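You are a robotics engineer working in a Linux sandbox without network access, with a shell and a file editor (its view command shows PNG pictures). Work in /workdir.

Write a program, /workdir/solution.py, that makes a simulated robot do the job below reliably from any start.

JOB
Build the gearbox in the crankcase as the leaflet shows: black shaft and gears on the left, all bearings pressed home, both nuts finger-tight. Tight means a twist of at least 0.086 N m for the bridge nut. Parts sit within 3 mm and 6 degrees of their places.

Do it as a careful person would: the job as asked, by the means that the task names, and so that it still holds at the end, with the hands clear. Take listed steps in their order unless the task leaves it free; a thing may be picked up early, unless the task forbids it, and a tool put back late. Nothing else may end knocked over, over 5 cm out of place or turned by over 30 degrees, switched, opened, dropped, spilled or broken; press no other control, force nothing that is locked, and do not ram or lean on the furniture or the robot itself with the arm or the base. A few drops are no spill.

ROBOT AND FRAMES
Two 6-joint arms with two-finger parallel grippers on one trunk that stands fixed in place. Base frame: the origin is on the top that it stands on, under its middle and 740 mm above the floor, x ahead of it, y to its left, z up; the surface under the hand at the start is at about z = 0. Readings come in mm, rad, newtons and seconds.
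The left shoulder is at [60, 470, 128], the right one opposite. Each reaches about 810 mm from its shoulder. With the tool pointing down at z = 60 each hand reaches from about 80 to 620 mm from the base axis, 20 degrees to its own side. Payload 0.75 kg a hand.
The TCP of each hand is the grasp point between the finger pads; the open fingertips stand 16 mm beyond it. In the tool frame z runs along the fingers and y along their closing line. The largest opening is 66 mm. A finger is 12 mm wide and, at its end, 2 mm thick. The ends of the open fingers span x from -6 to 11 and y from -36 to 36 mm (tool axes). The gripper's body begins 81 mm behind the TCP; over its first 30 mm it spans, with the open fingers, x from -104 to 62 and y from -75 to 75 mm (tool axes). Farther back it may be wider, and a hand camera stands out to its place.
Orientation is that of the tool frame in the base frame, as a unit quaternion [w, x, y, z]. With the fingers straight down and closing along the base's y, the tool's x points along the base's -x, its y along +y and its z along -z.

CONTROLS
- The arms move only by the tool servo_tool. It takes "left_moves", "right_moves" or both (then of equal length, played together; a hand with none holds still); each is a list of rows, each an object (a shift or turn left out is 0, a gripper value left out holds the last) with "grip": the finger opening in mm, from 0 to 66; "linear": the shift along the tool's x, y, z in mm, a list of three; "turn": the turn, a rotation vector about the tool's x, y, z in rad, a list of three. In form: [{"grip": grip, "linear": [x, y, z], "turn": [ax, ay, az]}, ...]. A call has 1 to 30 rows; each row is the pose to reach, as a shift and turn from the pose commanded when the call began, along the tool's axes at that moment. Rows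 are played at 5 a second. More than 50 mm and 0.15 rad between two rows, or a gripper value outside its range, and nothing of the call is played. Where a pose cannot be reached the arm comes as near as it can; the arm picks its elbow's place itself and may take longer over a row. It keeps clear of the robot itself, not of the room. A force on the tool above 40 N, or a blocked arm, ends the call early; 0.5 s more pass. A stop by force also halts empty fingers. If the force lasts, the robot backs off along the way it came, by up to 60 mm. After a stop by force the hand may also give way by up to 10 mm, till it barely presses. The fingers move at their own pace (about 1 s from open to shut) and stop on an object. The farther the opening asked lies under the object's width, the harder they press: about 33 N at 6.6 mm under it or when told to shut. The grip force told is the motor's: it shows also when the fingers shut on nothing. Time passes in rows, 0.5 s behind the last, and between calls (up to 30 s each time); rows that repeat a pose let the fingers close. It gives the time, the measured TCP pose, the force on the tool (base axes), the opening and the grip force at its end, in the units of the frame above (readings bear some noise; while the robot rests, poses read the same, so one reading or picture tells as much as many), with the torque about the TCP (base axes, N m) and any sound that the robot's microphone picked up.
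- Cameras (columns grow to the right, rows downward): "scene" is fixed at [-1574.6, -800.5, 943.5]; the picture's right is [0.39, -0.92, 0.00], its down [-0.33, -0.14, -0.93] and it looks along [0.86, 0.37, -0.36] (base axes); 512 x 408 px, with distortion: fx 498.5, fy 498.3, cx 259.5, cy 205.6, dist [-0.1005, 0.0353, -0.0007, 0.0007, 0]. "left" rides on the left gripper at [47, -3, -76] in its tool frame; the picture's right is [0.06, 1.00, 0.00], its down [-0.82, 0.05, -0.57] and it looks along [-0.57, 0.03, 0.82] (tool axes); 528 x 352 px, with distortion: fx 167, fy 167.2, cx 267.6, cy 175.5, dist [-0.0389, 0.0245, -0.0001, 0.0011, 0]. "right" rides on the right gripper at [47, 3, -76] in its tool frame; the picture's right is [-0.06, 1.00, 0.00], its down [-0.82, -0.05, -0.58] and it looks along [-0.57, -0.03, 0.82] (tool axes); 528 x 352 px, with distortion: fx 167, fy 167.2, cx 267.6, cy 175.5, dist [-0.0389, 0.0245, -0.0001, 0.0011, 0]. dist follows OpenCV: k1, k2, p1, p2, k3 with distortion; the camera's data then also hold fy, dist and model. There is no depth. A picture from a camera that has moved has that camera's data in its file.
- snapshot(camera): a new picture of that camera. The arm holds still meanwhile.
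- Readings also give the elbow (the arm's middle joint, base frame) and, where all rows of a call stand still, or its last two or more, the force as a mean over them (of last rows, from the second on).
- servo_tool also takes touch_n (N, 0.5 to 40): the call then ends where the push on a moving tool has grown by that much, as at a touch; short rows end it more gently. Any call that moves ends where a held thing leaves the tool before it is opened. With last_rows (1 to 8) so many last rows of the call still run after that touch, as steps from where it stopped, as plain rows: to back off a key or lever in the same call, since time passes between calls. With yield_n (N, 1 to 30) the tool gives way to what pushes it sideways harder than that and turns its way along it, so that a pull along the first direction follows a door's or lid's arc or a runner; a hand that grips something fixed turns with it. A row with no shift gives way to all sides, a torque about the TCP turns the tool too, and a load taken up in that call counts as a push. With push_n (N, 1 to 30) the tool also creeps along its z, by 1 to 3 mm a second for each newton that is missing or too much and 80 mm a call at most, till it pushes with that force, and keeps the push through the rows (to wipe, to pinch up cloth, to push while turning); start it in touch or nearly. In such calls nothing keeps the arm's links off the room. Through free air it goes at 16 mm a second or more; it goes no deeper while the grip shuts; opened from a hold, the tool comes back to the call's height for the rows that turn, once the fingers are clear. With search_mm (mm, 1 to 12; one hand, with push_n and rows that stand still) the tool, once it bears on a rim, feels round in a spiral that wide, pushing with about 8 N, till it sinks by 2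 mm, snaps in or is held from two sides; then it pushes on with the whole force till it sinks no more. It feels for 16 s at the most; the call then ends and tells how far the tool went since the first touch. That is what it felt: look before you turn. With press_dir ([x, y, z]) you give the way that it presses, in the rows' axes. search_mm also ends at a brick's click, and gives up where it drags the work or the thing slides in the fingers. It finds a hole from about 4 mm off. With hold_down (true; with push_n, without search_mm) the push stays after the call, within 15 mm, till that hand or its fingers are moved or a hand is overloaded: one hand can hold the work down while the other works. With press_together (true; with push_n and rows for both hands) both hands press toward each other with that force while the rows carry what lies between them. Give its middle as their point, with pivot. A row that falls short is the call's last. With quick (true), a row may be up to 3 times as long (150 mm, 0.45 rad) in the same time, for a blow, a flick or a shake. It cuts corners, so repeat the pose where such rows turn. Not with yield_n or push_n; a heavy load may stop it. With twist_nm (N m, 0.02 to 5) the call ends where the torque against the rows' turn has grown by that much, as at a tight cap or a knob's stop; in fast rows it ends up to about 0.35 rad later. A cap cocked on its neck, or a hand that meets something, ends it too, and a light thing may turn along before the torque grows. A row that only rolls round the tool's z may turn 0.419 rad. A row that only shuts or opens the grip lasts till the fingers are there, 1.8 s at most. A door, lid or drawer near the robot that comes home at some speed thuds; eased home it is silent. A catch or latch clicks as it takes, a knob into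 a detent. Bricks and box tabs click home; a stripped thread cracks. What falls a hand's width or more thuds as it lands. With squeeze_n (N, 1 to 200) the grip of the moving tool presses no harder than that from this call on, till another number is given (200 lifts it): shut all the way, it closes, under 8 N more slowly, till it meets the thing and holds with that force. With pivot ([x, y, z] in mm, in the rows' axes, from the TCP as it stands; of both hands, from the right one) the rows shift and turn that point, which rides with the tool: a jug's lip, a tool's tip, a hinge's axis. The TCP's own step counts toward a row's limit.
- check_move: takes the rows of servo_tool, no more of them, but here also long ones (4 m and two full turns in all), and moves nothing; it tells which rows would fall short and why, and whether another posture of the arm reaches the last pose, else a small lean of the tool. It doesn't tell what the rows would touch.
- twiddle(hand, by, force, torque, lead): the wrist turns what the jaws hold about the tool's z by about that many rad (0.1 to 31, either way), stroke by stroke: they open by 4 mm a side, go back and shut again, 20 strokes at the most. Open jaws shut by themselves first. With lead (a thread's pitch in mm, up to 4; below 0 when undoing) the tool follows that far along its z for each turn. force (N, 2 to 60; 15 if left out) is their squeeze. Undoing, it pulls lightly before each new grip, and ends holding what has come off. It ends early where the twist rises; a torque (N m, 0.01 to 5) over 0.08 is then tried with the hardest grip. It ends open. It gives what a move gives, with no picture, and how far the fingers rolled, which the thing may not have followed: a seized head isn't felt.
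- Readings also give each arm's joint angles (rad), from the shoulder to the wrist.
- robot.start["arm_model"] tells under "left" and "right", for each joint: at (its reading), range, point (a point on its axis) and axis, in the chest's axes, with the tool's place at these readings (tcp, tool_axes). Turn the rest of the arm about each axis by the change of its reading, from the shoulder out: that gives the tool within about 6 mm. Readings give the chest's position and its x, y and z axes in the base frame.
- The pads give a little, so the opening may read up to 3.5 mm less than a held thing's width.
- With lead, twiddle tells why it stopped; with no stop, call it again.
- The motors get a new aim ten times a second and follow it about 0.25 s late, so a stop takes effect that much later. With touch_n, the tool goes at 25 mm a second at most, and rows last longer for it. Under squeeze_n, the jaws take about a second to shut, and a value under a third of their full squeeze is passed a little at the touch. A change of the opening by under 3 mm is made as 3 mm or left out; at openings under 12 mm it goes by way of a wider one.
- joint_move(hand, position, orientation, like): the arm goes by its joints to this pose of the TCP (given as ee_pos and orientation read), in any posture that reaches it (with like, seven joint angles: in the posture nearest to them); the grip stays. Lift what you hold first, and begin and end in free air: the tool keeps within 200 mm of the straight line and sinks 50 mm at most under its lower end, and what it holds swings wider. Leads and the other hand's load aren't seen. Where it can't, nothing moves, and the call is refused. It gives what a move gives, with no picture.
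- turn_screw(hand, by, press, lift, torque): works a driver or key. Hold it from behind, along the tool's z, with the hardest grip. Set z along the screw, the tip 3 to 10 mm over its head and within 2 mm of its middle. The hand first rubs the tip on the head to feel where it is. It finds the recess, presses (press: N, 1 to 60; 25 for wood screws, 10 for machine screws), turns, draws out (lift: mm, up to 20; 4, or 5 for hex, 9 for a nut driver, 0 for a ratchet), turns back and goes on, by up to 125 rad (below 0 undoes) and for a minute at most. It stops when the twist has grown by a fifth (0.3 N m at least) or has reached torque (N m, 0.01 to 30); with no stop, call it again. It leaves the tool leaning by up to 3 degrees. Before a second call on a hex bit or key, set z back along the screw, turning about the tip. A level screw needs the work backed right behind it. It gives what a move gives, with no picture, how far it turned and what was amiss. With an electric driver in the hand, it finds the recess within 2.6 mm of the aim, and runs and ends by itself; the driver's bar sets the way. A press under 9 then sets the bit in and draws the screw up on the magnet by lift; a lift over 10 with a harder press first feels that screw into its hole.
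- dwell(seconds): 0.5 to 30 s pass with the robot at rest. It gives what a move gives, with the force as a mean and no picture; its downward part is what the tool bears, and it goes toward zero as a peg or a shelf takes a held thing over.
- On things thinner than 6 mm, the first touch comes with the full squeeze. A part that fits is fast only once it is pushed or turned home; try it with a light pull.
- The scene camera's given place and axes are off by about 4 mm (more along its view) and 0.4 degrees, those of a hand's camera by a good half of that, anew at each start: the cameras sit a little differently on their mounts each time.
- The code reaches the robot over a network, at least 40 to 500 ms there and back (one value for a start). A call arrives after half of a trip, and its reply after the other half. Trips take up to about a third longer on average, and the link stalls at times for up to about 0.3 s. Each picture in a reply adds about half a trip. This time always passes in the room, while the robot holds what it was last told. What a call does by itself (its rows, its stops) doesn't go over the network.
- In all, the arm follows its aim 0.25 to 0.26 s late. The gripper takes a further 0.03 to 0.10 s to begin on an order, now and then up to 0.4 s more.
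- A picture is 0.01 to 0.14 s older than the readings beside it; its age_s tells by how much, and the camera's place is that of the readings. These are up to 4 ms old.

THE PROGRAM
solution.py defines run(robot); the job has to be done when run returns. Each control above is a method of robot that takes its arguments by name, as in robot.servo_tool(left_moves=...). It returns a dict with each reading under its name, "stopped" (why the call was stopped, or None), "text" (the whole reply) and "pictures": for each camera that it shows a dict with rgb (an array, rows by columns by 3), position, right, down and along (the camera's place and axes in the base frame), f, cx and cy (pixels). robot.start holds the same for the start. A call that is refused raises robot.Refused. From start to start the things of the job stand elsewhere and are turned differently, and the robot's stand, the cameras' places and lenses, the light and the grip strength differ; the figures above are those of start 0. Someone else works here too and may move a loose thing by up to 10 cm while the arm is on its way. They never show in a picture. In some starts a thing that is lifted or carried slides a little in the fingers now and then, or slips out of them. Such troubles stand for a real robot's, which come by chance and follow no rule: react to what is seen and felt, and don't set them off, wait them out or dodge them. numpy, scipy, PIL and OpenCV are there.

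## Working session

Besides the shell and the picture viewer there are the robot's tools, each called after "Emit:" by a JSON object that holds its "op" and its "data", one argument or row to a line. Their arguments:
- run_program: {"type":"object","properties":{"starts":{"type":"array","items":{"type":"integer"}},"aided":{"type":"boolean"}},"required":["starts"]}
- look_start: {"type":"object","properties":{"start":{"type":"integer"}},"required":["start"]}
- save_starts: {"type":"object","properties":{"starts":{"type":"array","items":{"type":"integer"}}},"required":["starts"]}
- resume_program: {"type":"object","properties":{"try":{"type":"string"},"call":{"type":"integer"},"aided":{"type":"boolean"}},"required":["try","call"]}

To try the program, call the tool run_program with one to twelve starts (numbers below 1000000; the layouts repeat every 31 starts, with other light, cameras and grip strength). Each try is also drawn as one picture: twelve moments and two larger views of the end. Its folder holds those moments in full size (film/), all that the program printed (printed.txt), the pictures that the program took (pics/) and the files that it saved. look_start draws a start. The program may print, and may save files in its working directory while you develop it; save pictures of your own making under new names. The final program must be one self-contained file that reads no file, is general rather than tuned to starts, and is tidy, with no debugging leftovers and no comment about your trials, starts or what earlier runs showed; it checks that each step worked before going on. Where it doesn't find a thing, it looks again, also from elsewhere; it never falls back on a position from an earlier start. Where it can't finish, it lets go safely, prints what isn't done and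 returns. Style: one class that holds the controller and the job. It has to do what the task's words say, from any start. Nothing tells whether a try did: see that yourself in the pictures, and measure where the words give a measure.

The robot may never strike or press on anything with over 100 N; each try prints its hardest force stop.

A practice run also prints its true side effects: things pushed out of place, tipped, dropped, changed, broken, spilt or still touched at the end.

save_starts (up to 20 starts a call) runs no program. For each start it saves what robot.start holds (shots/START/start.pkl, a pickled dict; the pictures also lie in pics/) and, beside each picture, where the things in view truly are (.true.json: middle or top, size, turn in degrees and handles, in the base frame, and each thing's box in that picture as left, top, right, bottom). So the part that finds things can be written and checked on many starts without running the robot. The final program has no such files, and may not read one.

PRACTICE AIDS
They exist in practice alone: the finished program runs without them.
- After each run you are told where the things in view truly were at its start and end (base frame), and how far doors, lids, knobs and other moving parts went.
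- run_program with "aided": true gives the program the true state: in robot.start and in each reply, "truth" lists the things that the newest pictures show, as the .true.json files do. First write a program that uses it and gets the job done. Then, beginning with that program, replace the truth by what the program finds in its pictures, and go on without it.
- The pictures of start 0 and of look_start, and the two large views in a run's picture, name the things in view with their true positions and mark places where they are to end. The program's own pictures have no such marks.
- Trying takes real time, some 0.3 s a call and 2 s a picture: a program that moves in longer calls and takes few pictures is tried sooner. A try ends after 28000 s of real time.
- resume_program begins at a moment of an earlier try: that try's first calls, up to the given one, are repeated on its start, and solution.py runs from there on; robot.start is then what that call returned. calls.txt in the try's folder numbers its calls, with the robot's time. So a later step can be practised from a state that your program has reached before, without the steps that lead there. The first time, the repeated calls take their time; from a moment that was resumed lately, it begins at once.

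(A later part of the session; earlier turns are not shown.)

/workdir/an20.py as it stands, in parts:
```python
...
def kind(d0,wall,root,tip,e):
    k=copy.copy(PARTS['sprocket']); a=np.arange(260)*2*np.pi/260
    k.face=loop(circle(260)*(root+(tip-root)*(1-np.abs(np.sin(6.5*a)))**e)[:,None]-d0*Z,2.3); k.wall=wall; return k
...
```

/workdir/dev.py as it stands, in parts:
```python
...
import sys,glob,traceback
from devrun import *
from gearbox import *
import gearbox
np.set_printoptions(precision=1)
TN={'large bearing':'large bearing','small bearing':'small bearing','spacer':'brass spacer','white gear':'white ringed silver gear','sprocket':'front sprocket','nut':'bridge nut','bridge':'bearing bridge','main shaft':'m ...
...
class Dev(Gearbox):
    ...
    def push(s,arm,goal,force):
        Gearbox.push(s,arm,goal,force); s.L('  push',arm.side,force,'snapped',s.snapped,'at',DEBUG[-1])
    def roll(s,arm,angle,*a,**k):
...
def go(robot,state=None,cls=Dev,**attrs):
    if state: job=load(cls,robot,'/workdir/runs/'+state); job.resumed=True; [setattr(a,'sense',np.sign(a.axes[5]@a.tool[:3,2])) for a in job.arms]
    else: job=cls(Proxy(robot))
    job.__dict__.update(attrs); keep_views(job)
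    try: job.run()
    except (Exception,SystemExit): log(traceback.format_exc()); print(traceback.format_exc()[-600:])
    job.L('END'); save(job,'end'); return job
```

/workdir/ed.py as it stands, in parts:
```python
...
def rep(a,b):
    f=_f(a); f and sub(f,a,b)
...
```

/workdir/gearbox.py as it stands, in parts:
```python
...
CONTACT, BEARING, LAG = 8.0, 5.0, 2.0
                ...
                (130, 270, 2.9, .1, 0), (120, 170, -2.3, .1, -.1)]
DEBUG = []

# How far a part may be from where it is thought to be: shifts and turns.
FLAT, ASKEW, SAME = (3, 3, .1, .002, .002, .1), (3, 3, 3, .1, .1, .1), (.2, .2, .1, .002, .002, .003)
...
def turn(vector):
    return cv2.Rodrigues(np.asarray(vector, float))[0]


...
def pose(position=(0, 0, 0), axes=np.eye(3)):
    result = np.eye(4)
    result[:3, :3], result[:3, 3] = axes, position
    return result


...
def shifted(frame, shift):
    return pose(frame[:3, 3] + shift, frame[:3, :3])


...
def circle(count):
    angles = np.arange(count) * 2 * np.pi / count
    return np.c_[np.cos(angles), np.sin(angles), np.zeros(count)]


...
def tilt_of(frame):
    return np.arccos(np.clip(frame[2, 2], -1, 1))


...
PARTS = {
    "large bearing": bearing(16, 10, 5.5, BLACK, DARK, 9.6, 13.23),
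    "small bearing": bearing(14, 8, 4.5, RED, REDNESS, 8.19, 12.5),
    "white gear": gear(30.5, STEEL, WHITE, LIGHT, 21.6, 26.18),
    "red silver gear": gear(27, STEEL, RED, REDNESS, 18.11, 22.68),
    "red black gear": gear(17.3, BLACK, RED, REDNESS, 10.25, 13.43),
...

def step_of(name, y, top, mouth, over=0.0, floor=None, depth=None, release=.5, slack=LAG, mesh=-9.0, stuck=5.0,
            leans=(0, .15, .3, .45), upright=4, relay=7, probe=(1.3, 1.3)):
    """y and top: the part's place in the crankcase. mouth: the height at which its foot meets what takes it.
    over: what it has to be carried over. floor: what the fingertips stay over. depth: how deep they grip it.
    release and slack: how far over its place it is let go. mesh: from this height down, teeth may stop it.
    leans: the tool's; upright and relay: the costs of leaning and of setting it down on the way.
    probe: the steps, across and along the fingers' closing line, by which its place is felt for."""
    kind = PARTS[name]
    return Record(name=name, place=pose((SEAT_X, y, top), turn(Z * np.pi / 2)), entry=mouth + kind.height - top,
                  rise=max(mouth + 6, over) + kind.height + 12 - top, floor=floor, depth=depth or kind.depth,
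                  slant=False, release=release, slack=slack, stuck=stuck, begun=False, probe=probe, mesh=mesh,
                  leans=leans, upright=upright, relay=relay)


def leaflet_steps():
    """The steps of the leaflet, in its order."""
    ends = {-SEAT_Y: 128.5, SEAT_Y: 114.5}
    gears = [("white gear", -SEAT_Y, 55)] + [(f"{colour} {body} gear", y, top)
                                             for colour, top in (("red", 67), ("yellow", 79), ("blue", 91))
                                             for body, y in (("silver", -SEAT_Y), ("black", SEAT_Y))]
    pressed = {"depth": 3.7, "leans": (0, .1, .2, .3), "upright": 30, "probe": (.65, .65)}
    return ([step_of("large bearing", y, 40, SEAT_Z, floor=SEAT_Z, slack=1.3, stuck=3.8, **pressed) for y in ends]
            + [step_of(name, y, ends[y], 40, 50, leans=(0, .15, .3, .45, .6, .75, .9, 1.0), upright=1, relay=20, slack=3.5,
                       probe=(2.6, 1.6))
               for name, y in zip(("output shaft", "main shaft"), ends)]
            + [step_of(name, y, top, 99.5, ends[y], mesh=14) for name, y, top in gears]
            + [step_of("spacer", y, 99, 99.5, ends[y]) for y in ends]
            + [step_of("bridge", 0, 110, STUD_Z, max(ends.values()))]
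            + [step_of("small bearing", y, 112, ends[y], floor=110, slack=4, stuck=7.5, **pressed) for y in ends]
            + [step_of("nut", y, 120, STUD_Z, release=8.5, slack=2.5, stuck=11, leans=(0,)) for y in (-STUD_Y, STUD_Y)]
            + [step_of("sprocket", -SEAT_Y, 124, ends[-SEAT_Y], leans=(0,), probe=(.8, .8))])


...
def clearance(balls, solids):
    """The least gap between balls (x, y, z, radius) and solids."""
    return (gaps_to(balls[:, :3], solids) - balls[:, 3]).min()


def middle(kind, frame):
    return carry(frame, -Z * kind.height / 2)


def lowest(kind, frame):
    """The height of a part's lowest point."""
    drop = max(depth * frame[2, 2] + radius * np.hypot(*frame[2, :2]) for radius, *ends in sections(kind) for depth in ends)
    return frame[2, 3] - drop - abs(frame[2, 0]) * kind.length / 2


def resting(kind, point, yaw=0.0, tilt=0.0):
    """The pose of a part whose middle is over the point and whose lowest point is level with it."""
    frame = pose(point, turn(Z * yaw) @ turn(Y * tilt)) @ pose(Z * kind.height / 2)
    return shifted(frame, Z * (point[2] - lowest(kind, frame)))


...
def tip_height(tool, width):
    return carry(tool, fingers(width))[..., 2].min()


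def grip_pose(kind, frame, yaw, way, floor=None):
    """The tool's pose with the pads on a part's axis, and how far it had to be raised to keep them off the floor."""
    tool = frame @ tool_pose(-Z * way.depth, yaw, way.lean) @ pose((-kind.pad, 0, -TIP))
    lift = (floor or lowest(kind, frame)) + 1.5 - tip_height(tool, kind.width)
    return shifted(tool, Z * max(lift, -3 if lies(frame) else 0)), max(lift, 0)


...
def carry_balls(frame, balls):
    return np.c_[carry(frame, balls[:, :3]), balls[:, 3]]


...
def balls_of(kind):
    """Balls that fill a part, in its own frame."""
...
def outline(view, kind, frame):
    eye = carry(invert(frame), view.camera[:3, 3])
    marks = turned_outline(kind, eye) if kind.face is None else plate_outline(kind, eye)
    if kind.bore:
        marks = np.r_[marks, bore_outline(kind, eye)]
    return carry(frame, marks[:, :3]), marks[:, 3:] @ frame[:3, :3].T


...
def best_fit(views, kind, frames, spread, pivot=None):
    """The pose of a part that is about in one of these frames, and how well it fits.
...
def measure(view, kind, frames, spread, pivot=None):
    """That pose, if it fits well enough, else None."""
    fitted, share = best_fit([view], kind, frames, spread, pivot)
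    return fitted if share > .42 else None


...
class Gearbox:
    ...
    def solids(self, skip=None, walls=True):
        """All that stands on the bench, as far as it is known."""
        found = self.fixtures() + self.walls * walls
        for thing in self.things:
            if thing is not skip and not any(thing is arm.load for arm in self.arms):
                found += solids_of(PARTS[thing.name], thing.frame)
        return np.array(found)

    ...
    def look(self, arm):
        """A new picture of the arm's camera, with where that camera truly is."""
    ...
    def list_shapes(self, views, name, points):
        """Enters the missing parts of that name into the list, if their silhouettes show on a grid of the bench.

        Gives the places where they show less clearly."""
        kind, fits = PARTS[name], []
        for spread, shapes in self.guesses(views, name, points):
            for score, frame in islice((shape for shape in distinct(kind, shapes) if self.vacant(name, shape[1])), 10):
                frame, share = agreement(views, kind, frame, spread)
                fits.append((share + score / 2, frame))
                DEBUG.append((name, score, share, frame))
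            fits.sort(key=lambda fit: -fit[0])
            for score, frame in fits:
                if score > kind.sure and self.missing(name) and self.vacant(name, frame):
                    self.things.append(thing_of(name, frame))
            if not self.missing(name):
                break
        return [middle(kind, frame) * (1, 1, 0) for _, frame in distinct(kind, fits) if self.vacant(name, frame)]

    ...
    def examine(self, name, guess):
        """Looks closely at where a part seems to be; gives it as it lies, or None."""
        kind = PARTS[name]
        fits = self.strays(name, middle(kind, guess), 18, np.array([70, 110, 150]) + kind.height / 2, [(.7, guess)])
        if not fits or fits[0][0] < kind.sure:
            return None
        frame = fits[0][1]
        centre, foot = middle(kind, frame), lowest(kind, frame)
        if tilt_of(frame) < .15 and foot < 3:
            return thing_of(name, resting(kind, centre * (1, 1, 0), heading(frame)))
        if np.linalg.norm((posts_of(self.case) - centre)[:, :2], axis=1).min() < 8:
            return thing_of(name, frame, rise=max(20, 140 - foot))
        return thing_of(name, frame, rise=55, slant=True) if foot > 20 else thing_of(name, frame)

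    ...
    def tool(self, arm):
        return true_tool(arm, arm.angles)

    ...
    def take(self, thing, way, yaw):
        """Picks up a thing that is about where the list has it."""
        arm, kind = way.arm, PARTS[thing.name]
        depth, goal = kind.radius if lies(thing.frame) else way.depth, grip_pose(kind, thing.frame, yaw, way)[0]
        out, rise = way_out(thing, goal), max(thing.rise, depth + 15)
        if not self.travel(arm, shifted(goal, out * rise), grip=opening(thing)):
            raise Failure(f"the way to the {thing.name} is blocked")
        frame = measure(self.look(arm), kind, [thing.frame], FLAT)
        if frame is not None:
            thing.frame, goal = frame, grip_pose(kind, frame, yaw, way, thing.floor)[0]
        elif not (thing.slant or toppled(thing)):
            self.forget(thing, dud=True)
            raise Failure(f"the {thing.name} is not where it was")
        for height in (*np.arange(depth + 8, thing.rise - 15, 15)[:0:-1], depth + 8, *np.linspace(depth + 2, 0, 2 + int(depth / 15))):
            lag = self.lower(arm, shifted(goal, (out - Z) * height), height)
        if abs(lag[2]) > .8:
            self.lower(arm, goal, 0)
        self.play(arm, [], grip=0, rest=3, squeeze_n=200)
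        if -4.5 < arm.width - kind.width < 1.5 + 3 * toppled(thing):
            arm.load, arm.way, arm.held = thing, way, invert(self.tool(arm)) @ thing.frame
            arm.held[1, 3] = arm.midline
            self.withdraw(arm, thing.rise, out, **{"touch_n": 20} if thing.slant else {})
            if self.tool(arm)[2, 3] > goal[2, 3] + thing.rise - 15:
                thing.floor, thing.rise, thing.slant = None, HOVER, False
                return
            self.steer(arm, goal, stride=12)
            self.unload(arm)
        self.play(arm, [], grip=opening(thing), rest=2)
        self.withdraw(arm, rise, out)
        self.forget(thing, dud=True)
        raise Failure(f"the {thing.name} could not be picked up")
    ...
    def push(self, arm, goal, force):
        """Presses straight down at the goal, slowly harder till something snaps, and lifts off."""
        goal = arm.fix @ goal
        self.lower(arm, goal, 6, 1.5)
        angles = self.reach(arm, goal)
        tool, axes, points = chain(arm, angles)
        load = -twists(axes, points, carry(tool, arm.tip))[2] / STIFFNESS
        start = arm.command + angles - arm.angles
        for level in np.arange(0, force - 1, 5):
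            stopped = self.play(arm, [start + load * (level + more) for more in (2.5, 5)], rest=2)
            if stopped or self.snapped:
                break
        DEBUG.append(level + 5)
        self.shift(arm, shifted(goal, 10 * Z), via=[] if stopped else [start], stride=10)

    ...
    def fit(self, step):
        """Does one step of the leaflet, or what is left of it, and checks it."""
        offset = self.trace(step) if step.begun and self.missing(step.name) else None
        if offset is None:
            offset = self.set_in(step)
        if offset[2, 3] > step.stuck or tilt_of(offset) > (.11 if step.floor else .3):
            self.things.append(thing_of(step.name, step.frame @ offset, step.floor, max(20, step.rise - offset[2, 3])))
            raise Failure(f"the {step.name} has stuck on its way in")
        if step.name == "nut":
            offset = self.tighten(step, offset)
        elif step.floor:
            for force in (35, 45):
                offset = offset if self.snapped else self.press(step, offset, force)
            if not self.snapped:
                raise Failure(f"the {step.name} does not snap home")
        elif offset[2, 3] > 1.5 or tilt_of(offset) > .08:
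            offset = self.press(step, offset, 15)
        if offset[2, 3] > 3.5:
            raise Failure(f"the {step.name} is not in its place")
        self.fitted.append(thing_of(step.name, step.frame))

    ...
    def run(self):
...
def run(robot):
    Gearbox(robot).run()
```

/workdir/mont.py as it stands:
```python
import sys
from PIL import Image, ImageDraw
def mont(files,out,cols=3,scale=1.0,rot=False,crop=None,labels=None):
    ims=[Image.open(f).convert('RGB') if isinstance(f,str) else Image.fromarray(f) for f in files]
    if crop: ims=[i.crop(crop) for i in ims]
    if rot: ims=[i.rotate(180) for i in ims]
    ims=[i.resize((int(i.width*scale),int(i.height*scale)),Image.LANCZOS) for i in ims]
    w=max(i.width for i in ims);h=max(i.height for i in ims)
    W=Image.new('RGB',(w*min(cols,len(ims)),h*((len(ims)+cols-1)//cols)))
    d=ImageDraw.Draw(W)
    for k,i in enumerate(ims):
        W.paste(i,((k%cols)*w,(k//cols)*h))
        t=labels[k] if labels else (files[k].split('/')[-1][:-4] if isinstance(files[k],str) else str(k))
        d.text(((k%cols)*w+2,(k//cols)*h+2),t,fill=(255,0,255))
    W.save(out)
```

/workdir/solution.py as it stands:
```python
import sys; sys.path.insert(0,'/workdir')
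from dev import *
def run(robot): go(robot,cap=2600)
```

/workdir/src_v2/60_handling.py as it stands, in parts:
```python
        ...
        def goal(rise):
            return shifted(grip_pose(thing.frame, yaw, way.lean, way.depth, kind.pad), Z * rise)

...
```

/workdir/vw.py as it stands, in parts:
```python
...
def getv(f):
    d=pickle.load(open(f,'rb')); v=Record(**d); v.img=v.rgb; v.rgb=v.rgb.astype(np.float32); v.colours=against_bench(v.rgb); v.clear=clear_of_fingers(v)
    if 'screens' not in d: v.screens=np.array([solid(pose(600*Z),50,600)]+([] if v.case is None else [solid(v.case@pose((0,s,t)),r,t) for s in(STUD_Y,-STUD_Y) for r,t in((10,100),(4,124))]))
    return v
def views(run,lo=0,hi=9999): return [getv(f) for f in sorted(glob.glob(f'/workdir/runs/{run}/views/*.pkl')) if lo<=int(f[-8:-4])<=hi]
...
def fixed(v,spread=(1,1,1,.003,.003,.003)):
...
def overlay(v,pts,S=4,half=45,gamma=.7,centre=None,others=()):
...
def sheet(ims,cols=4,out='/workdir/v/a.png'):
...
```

```bash
cd /workdir && ls runs/056_start69/views | sed -n '/05[0-7]/p' | tr '\n' ' '; cat > t1.py <<'E'
from vw import *
K=PARTS['spacer']
ims=[]
for v in views('056_start69',510,510)+views('056_start69',531,541):
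    fixed(v)
    f=resting(K,np.array([119.7,178.5,0]))
    g,sh=best_fit([v],K,[f],FLAT)
    print(v.n,sh,middle(K,g))
    ims.append(overlay(v,outline(v,K,g)[0],S=5,half=36))
sheet(ims,3)
E
python3 t1.py
```

```text
0050.pkl 0052.pkl 0054.pkl 0056.pkl 0502.pkl 0505.pkl 0511.pkl 0513.pkl 0515.pkl 0518.pkl 0521.pkl 0523.pkl 0525.pkl 0527.pkl 0530.pkl 0532.pkl 0534.pkl 0536.pkl 0538.pkl 0541.pkl 0543.pkl 0552.pkl 0554.pkl 0556.pkl 0558.pkl 0560.pkl 0562.pkl 0565.pkl 0567.pkl 0574.pkl 1051.pkl 532 0.2749302813234795 [119.73 178.98   4.  ]
534 0.9126796984774252 [121.02 175.67   4.01]
536 0.8864814860811705 [120.66 176.88   4.  ]
538 0.8638409179180382 [120.02 177.47   4.  ]
541 0.28866104656284036 [121.24 178.61   4.  ]
```

View /workdir/v/a.png

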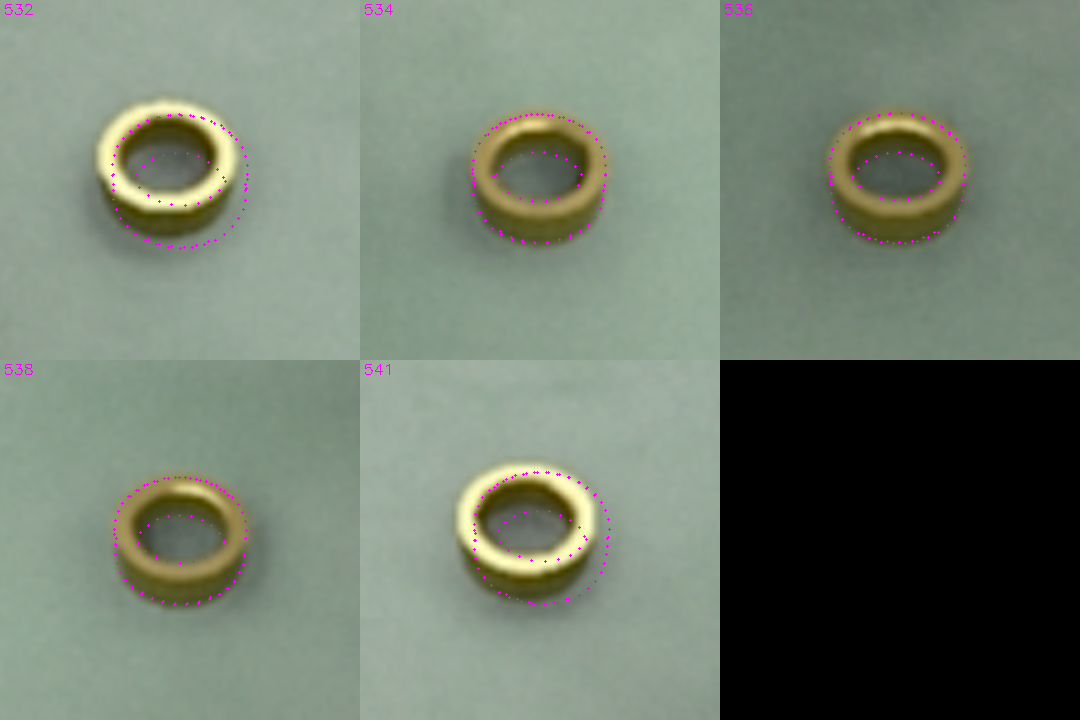

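```bash
cd /workdir && cat > t_pr.py <<'E'
import re,glob,collections,sys
R=collections.defaultdict(list)
for f in sorted(sum((glob.glob(f'runs/{p}_*/log.txt') for p in sys.argv[1:]),[])):
    cur=None; n=0; prev=''
    for l in open(f):
        m=re.match(r'\d+ t=\d+ BEGIN fit (.*)',l)
        if m: cur=m[1]; n=0; down=False
        if 'put_down' in l: down=True
        if re.match(r'\d+ t=\d+ take',l): n=0; down=False
        if 'sink to' in l and not down and 'sink to' not in prev: n+=1
        if cur and n and ('inspect' in l or 'does not go in' in l):
            R[cur].append(str(n)+('!' if 'does not' in l else '')); n=0
        prev=l
for k,v in R.items():
    c=collections.Counter(v); print('%-24s'%k,len(v),' '.join(f'{a}:{b}' for a,b in sorted(c.items(),key=lambda x:int(x[0].strip('!')))))
E
python3 t_pr.py 050 051 056
```

```text
large bearing -21        34 1:27 2:4 3:1 4:1 12!:1
large bearing 21         35 1:28 2:4 3:1 4:1 12!:1
output shaft -21         27 1:24 4:2 6:1
main shaft 21            27 1:15 2:4 3:2 4:1 6:2 9!:1 12!:2
white gear -21           25 1:24 2:1
red silver gear -21      25 1:24 2:1
red black gear 21        23 1:23
yellow silver gear -21   22 1:22
yellow black gear 21     20 1:20
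blue silver gear -21     19 1:18 4:1
blue black gear 21       19 1:19
spacer -21               18 1:15 2:1 3:1 4:1
spacer 21                20 1:17 2!:1 7!:1 8:1
bridge 0                 15 1:15
small bearing -21        18 1:17 3:1
small bearing 21         16 1:16
nut -82                  16 1:15 2:1
nut 82                   16 1:16
sprocket -21             16 1:8 2:7 3:1
```

```bash
cd /workdir && grep -h "roll 2.50" runs/056_*/log.txt | sed -E 's/\{.*\}//; s/\[\(\[.*//' | cut -c1-150 | head -60; cat ed.py build.py lint.py
```

```text
668 t=1081   roll 2.50 got 0.47  w 11.1 F [2.9 4.6 3.9] tq [-0.17, 0.0, -0.16] [ -0.6 -81.8 130.1] 
673 t=1089   roll 2.50 got 0.54  w 11.1 F [2.4 4.3 3.6] tq [-0.19, 0.06, -0.07] [  2.4 -81.8 132.1] 
766 t=1261   roll 2.50 got 0.60  w 11.1 F [ 0.4 -1.  -1.6] tq [0.05, 0.03, -0.08] [ -3.1  80.  131.2] 
771 t=1269   roll 2.50 got 0.61  w 11.1 F [-0.2  0.  -1.4] tq [-0.03, -0.05, -0.19] [ -1.5  82.3 130.9] 
706 t=1140   roll 2.50 got 0.04  w 11.3 F [0.3 0.3 0.3] tq [0.03, -0.06, 0.15] [ -1.4 -81.5 130.6] []
711 t=1146   roll 2.50 got 0.03  w 11.0 F [-0.5  0.4 -0.1] tq [-0.14, -0.03, 0.03] [ -1.7 -82.5 130.5] []
800 t=1309   roll 2.50 got 1.08  w 11.0 F [ 0.2 -0.4  1.5] tq [0.06, 0.09, -0.09] [  0.1  81.3 129.8] 
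805 t=1315   roll 2.50 got 0.06  w 11.0 F [ 1.2 -0.4  1.1] tq [0.13, 0.09, -0.16] [  1.2  81.8 130. ] 
703 t=1148   roll 2.50 got 0.40  w 11.2 F [-0.9  1.2  0.4] tq [-0.07, 0.03, -0.05] [  0.4 -82.8 131.8] 
709 t=1156   roll 2.50 got 0.41  w 11.2 F [-0.9  1.8 -1. ] tq [-0.12, -0.07, -0.08] [  0.4 -82.7 130.3] 
805 t=1335   roll 2.50 got 0.53  w 11.2 F [ 1.  -1.4  0.7] tq [0.11, 0.01, -0.21] [  1.4  83.5 130.2] 
813 t=1346   roll 2.50 got 0.57  w 11.2 F [ 0.2  0.3 -0.5] tq [-0.12, -0.07, -0.09] [  0.7  82.1 130.7] 
740 t=1235   roll 2.50 got 0.32  w 11.0 F [-0.2  0.7 -0.3] tq [-0.08, 0.06, -0.03] [ -1.  -83.7 131.7] []
745 t=1242   roll 2.50 got 0.38  w 11.0 F [-0.4  1.1  0.5] tq [0.02, -0.09, -0.05] [ -0.8 -83.3 131.8] []
843 t=1428   roll 2.50 got 0.46  w 11.0 F [ 1.6 -0.8  1.7] tq [0.08, 0.13, -0.11] [ -1.4  81.3 131.4] []
848 t=1436   roll 2.50 got 0.56  w 11.0 F [-0.4 -1.1  0.6] tq [-0.03, 0.15, 0.0] [ -2.1  79.6 131.5] []
891 t=1402   roll 2.50 got 0.18  w 11.2 F [-1.3  3.   0.4] tq [-0.09, -0.09, -0.09] [ -0.5 -82.1 131. ] 
897 t=1409   roll 2.50 got 0.22  w 11.2 F [-0.6  2.8  0.1] tq [-0.1, -0.1, -0.03] [ -0.6 -82.5 133.2] 
999 t=1589   roll 2.50 got 0.18  w 11.2 F [ 1.5 -2.3  1. ] tq [0.07, 0.07, -0.06] [  0.7  81.5 130.8] 
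1004 t=1596   roll 2.50 got 0.22  w 11.2 F [ 1.3 -0.9  0.4] tq [0.01, 0.05, -0.07] [  0.7  81.7 131.1] 
831 t=1226   roll 2.50 got 2.50  w 11.1 F [1.8 5.1 0.2] tq [0.26, 0.03, -0.01] [  1.6 -80.6 129.9] []
838 t=1240   roll 2.50 got 2.49  w 11.1 F [2.1 3.8 0.2] tq [0.24, -0.06, 0.05] [  2.2 -80.1 131. ] []
843 t=1253   roll 2.50 got 2.49  w 11.1 F [ 2.9  4.7 -0.2] tq [0.02, 0.03, 0.09] [  0.9 -81.9 130.1] []
848 t=1262   roll 2.50 got 0.52  w 11.1 F [ 0.  -1.1  0.3] tq [-0.03, -0.05, -0.06] [  3.9 -81.4 132.2] []
853 t=1269   roll 2.50 got 0.52  w 11.2 F [-0.5  0.4 -0.5] tq [0.04, -0.05, -0.16] [ -1.3 -81.2 130.4] []
946 t=1439   roll 2.50 got 1.79  w 12.1 F [ 1.3 -1.8  2.7] tq [0.16, 0.01, 0.02] [ -0.4  81.9 132. ] 
951 t=1448   roll 2.50 got 0.58  w 11.2 F [ 1.1 -1.4  2.4] tq [0.06, -0.06, -0.1] [  0.5  83.7 130.4] 
693 t=1174   roll 2.50 got 0.96  w 11.2 F [0.4 0.5 0.2] tq [0.08, -0.11, -0.2] [  0.6 -82.  131. ] 
698 t=1181   roll 2.50 got 0.05  w 11.2 F [-0.9  2.6 -1.1] tq [0.04, 0.0, -0.02] [  2.5 -82.2 130.8] 
796 t=1365   roll 2.50 got 0.08  w 10.8 F [-0.6  0.3 -0.2] tq [-0.13, 0.04, -0.07] [ -1.4  81.9 131.5] 
804 t=1375   roll 2.50 got 0.12  w 11.2 F [ 0.   1.2 -0.1] tq [-0.09, -0.11, -0.09] [ -1.7  81.3 132. ] 
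791 t=1282   roll 2.50 got 0.36  w 11.2 F [ 0.4 -2.9  1.6] tq [0.13, 0.07, -0.11] [  0.2 -82.4 130.5] 
796 t=1289   roll 2.50 got 0.41  w 11.2 F [ 0.6 -3.6  0.7] tq [0.07, 0.03, -0.11] [  0.6 -82.  130.2] 
898 t=1473   roll 2.50 got 0.77  w 11.2 F [-0.2 -0.4 -0.9] tq [-0.03, -0.02, -0.13] [  1.2  81.5 131.3] 
903 t=1479   roll 2.50 got 0.04  w 12.5 F [ 0.   1.3 -0.1] tq [-0.06, -0.06, 0.01] [  1.2  81.6 131.4] 
842 t=1413   roll 2.50 got 1.12  w 11.0 F [ 2.1 -2.8  5.4] tq [0.2, 0.08, -0.07] [ -0.7 -81.8 130.5] 
850 t=1424   roll 2.50 got 0.09  w 11.3 F [ 2.2 -3.8  3.9] tq [0.21, -0.06, -0.13] [ -0.4 -81.4 129.6] 
949 t=1618   roll 2.50 got 0.07  w 11.0 F [ 1.4 -1.4  0.2] tq [0.02, 0.05, -0.07] [  0.5  82.5 130.2] 
955 t=1626   roll 2.50 got 0.07  w 11.0 F [ 0.1 -1.6  0.5] tq [-0.01, 0.03, -0.03] [  0.4  82.1 130.5] 
672 t=1218   roll 2.50 got 0.06  w 11.0 F [-0.7 -1.5 -0.5] tq [0.08, -0.06, -0.1] [  0.  -81.3 130.2] []
677 t=1225   roll 2.50 got 0.07  w 11.0 F [-0.2  0.9  0.2] tq [-0.01, -0.01, -0.05] [  1.  -80.9 131.8] []
776 t=1422   roll 2.50 got 0.47  w 11.0 F [-0.7  4.4  0.2] tq [-0.06, -0.05, -0.14] [  0.1  81.7 130.8] []
781 t=1430   roll 2.50 got 0.54  w 11.3 F [-0.1  1.3 -1.8] tq [0.11, 0.04, -0.15] [  0.2  82.  130. ] []
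825 t=1849   roll 2.50 got 1.44  w 11.0 F [ 0.3 -1.2 -0.2] tq [0.09, 0.01, -0.07] [ -0.8 -82.4 130.3] 
830 t=1857   roll 2.50 got 0.42  w 11.0 F [-0.1  1.   0.4] tq [-0.02, 0.05, -0.11] [ -1.1 -81.9 130.2] 
927 t=2053   roll 2.50 got 1.15  w 9.0 F [ 0.4 -0.7  4.3] tq [0.06, 0.09, -0.23] [ -6.4  80.5 130.6] 
933 t=2062   roll 2.50 got 0.06  w 11.2 F [-2.1  5.1  0.4] tq [-0.23, -0.13, -0.08] [  1.3  82.9 130.4] 
def sub(p,a,b,n=1):
    s=open(p).read(); assert a in s,(p,a); open(p,'w').write(s.replace(a,b) if n==0 else s.replace(a,b,n))
def cut(p,a,b,new):
    s=open(p).read(); i=s.index(a); j=len(s) if b is None else s.index(b,i); open(p,'w').write(s[:i]+new+s[j:])
N='/workdir/src/52_finding.py'
H,G,P,S,V,M,R,U,L,D,F,J=['/workdir/src/'+f for f in '10_head.py 20_geometry.py 22_parts.py 25_solids.py 30_vision.py 40_motion.py 45_routes.py 50_survey.py 55_planning.py 60_handling.py 65_fitting.py 70_job.py'.split()]
import glob as _g
def _f(a):
    fs=[f for f in sorted(_g.glob('/workdir/src/*.py')) if a in open(f).read()]
    if len(fs)!=1 or open(fs[0]).read().count(a)!=1: print('ANCHOR PROBLEM',len(fs),repr(a[:70])); return None
    return fs[0]
def rep(a,b):
    f=_f(a); f and sub(f,a,b)
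def span(a,b,new):
    f=_f(a)
    if f:
        try: cut(f,a,b,new)
        except ValueError: print('END PROBLEM',repr(b))
import glob
open('/workdir/gearbox.py','w').write(''.join(open(f).read() for f in sorted(glob.glob('/workdir/src/*.py'))))
import ast,builtins,re,sys
src=open('/workdir/gearbox.py').read(); tree=ast.parse(src)
import importlib.util,symtable
top=symtable.symtable(src,'g','exec'); G={s.get_name() for s in top.get_symbols() if s.is_assigned() or s.is_imported() or s.is_namespace()}
def walk(t):
    for s in t.get_symbols():
        if s.is_global() and s.is_referenced() and s.get_name() not in G and not hasattr(builtins,s.get_name()): print('UNDEFINED',s.get_name(),'in',t.get_name())
        if t.get_type()=='function' and s.is_local() and not s.is_referenced() and not s.is_free() and s.get_name() not in('_','self') and len(re.findall(r'\b'+re.escape(s.get_name())+r'\b',src))<2: print('unused local',s.get_name(),t.get_name())
    for c in t.get_children(): walk(c)
walk(top)
for g in sorted(G):
    if len(re.findall(r'\b'+g+r'\b',src))<2: print('unused global',g)
M={n.name for c in tree.body if isinstance(c,ast.ClassDef) for n in c.body if isinstance(n,ast.FunctionDef)}
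A=set(re.findall(r'self\.(\w+)\(',src))
print('unknown methods',A-M,'unused',{m for m in M if not re.search(r'\.'+m+r'\b',src)})
print('long lines',sum(len(l)>125 for l in src.split('\n')),'lines',src.count('\n'))
```

```bash
cd /workdir && cp -r src src_v8 && cat > e2.py <<'E'
from ed import *
rep('''            if self.tool(arm)[2, 3] > goal[2, 3] + thing.rise - 15:''','''            if not thing.slant or self.tool(arm)[2, 3] > goal[2, 3] + thing.rise - 15:''')
rep('''        frame = measure(self.look(arm), kind, [thing.frame], FLAT)
''','''        frame = measure(self.look(arm), kind, [shifted(thing.frame, shift) for shift in (0 * Z, *circle(6) * 4)], FLAT)
''')
rep('''        if tilt_of(frame) < .15 and foot < 3:
''','''        propped = clearance(carry_balls(frame, balls_of(kind)), self.solids(walls=False)) < 4
        if foot < 3 and tilt_of(frame) < (.15 if propped else .7):
''')
rep('''    lift = (floor or lowest(kind, frame)) + 1.5 - tip_height(tool, kind.width)''','''    lift = (floor or max(0, lowest(kind, frame))) + 1.5 - tip_height(tool, kind.width)''')
rep('''slack=LAG, mesh=-9.0, stuck=5.0,
            leans=''','''slack=LAG, mesh=-9.0, stuck=5.0,
            askew=.3, leans=''')
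rep('''slack=slack, stuck=stuck, begun=False''','''slack=slack, stuck=stuck, askew=askew, begun=False''')
rep('''slack=1.3, stuck=3.8, **pressed)''','''slack=1.3, stuck=3.8, askew=.11, **pressed)''')
rep('''tilt_of(offset) > (.11 if step.floor else .3):''','''tilt_of(offset) > step.askew:''')
rep('''DEBUG = []
''','')
rep('''                fits.append((share + score / 2, frame))
                DEBUG.append((name, score, share, frame))
''','''                fits.append((share + score / 2, frame))
''')
rep('''                DEBUG.append((name, score, share, frame))
''','')
rep('''        DEBUG.append(level + 5)
''','')
E
python3 e2.py; python3 build.py; python3 lint.py; sed -i "s/,'at',DEBUG\[-1\])/)/" dev.py; grep -n DEBUG *.py | head; awk 'length>120' gearbox.py | wc -l
```

```text
unknown methods set() unused set()
long lines 18 lines 2042
e1.py:99:                DEBUG.append((name, score, share, frame))
e2.py:17:rep('''DEBUG = []
e2.py:20:                DEBUG.append((name, score, share, frame))
e2.py:23:rep('''                DEBUG.append((name, score, share, frame))
e2.py:25:rep('''        DEBUG.append(level + 5)
off.py:38:    job,vs=replay(RUN[s],HI.get(s,9999)); t0=time.process_time(); DEBUG.clear(); stock(job,vs); T=truths(vs); align(job,T)
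off.py:41:    sc=lambda k,good:max([sh+x/2 for n,x,sh,f in DEBUG if n==k and (min([np.linalg.norm(middle(PARTS[k],f)-middle(PARTS[k],t.frame)) for t in job.loose(k)]+[99])<8)==good]+[0])
off.py:44:    pickle.dump((job,T,list(DEBUG)),open(f'/workdir/v/stock{s}.pkl','wb')); return '\n'.join(out)
t_board.py:5:    bench=grid((350,0,0),760,MAP_STEP); DEBUG.clear()
t_board.py:7:    for n,s,sh,f in DEBUG: print(fdesc(n,f),'score %.2f share %.2f'%(s,sh))
34
```

```bash
cd /workdir && cat > t_tk.py <<'E'
from vw import *
import re,sys,collections,os,time
from multiprocessing import Pool
def one(run):
    out=[]; rng=np.random.default_rng(1)
    ns=sorted(int(f[-8:-4]) for f in glob.glob(run+'/views/*.pkl'))
    for line in open(run+'/log.txt'):
        m=re.match(r'(\d+) t=\d+ take (\w+) ([a-z ]+?) \[(.*?)\] tilt (\d+) yaw (-?\d+)',line)
        if not m or int(m[5])>3: continue
        n=next((k for k in ns if k>int(m[1])),None)
        if n is None or n>int(m[1])+5: continue
        v=getv(f'{run}/views/{n:04d}.pkl'); K=PARTS[m[3]]; c=np.array(m[4].split(),float)
        f=pose(c+Z*K.height/2,turn(Z*np.radians(int(m[6]))))
        a=measure(v,K,[f],FLAT)
        if a is None: continue
        for d in (0,2.5,4,6,9,14,22):
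            ang=rng.uniform(0,7); g=shifted(a,d*np.array([np.cos(ang),np.sin(ang),0]))
            r=[]
            for fr in ([g],[shifted(g,s) for s in (0*Z,*circle(6)*4)]):
                b=measure(v,K,fr,FLAT); r.append(0 if b is None else 1 if np.linalg.norm(b[:3,3]-a[:3,3])<1.2 else 2)
            out.append(('gear' if 'gear' in m[3] else m[3],d,*r))
    return out
with Pool(2) as p: R=sum(p.map(one,sorted(glob.glob('runs/056_*'))[:8]),[])
for name in sorted({r[0] for r in R}):
    print('%-14s'%name,end='')
    for d in (0,2.5,4,6,9,14,22):
        L=np.array([r[2:] for r in R if r[:2]==(name,d)])
        print(' d%s '%d+'>'.join('%d/%d/%d'%tuple((L[:,k]==x).sum() for x in (1,0,2)) for k in (0,1)),end=' |')
    print()
E
time python3 t_tk.py
```

```text
bridge         d0 14/0/0>14/0/0 | d2.5 14/0/0>14/0/0 | d4 14/0/0>14/0/0 | d6 4/10/0>14/0/0 | d9 2/12/0>7/7/0 | d14 0/14/0>0/14/0 | d22 0/14/0>0/14/0 |
gear           d0 62/0/0>62/0/0 | d2.5 62/0/0>62/0/0 | d4 62/0/0>62/0/0 | d6 41/21/0>62/0/0 | d9 0/62/0>60/2/0 | d14 0/62/0>0/62/0 | d22 0/62/0>0/62/0 |
large bearing  d0 16/0/0>16/0/0 | d2.5 16/0/0>16/0/0 | d4 16/0/0>16/0/0 | d6 0/15/1>16/0/0 | d9 0/14/2>1/13/2 | d14 0/16/0>0/16/0 | d22 0/16/0>0/16/0 |
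main shaft     d0 8/0/0>8/0/0 | d2.5 8/0/0>8/0/0 | d4 7/0/1>7/0/1 | d6 3/4/1>7/0/1 | d9 0/8/0>6/1/1 | d14 0/8/0>0/8/0 | d22 0/8/0>0/8/0 |
nut            d0 29/0/0>29/0/0 | d2.5 29/0/0>29/0/0 | d4 22/7/0>29/0/0 | d6 0/29/0>29/0/0 | d9 0/29/0>4/25/0 | d14 0/29/0>0/29/0 | d22 0/29/0>0/29/0 |
output shaft   d0 8/0/0>8/0/0 | d2.5 8/0/0>8/0/0 | d4 8/0/0>8/0/0 | d6 5/2/1>7/0/1 | d9 0/8/0>7/0/1 | d14 0/8/0>0/8/0 | d22 0/8/0>0/8/0 |
small bearing  d0 18/0/0>18/0/0 | d2.5 18/0/0>18/0/0 | d4 18/0/0>18/0/0 | d6 18/0/0>18/0/0 | d9 0/18/0>18/0/0 | d14 0/18/0>0/18/0 | d22 0/18/0>0/18/0 |
spacer         d0 20/0/0>20/0/0 | d2.5 12/8/0>19/1/0 | d4 0/19/1>19/1/0 | d6 0/20/0>17/3/0 | d9 0/20/0>0/20/0 | d14 0/20/0>0/20/0 | d22 0/20/0>0/20/0 |
sprocket       d0 15/0/0>15/0/0 | d2.5 14/1/0>14/1/0 | d4 14/1/0>14/1/0 | d6 0/15/0>15/0/0 | d9 0/15/0>9/6/0 | d14 0/15/0>0/15/0 | d22 0/15/0>0/15/0 |
real	0m48.273s
user	1m32.283s
sys	0m0.383s
```

```bash
cd /workdir && cat > mk.py <<'E'
"""solution.py = the program plus the logging wrapper, in one file"""
import sys
g=open('gearbox.py').read(); r=open('devrun.py').read(); d=open('dev.py').read()
for x in ('from devrun import *\n','from gearbox import *\n','import gearbox\n'): d=d.replace(x,'')
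open('solution.py','w').write(g+'\n\n'+r+'\n'+d+'\ndef run(robot): go(robot,cap=%s)\n'%(sys.argv[1] if len(sys.argv)>1 else 2800))
E
python3 mk.py && python3 -m py_compile solution.py
```

```text
(no output)
```

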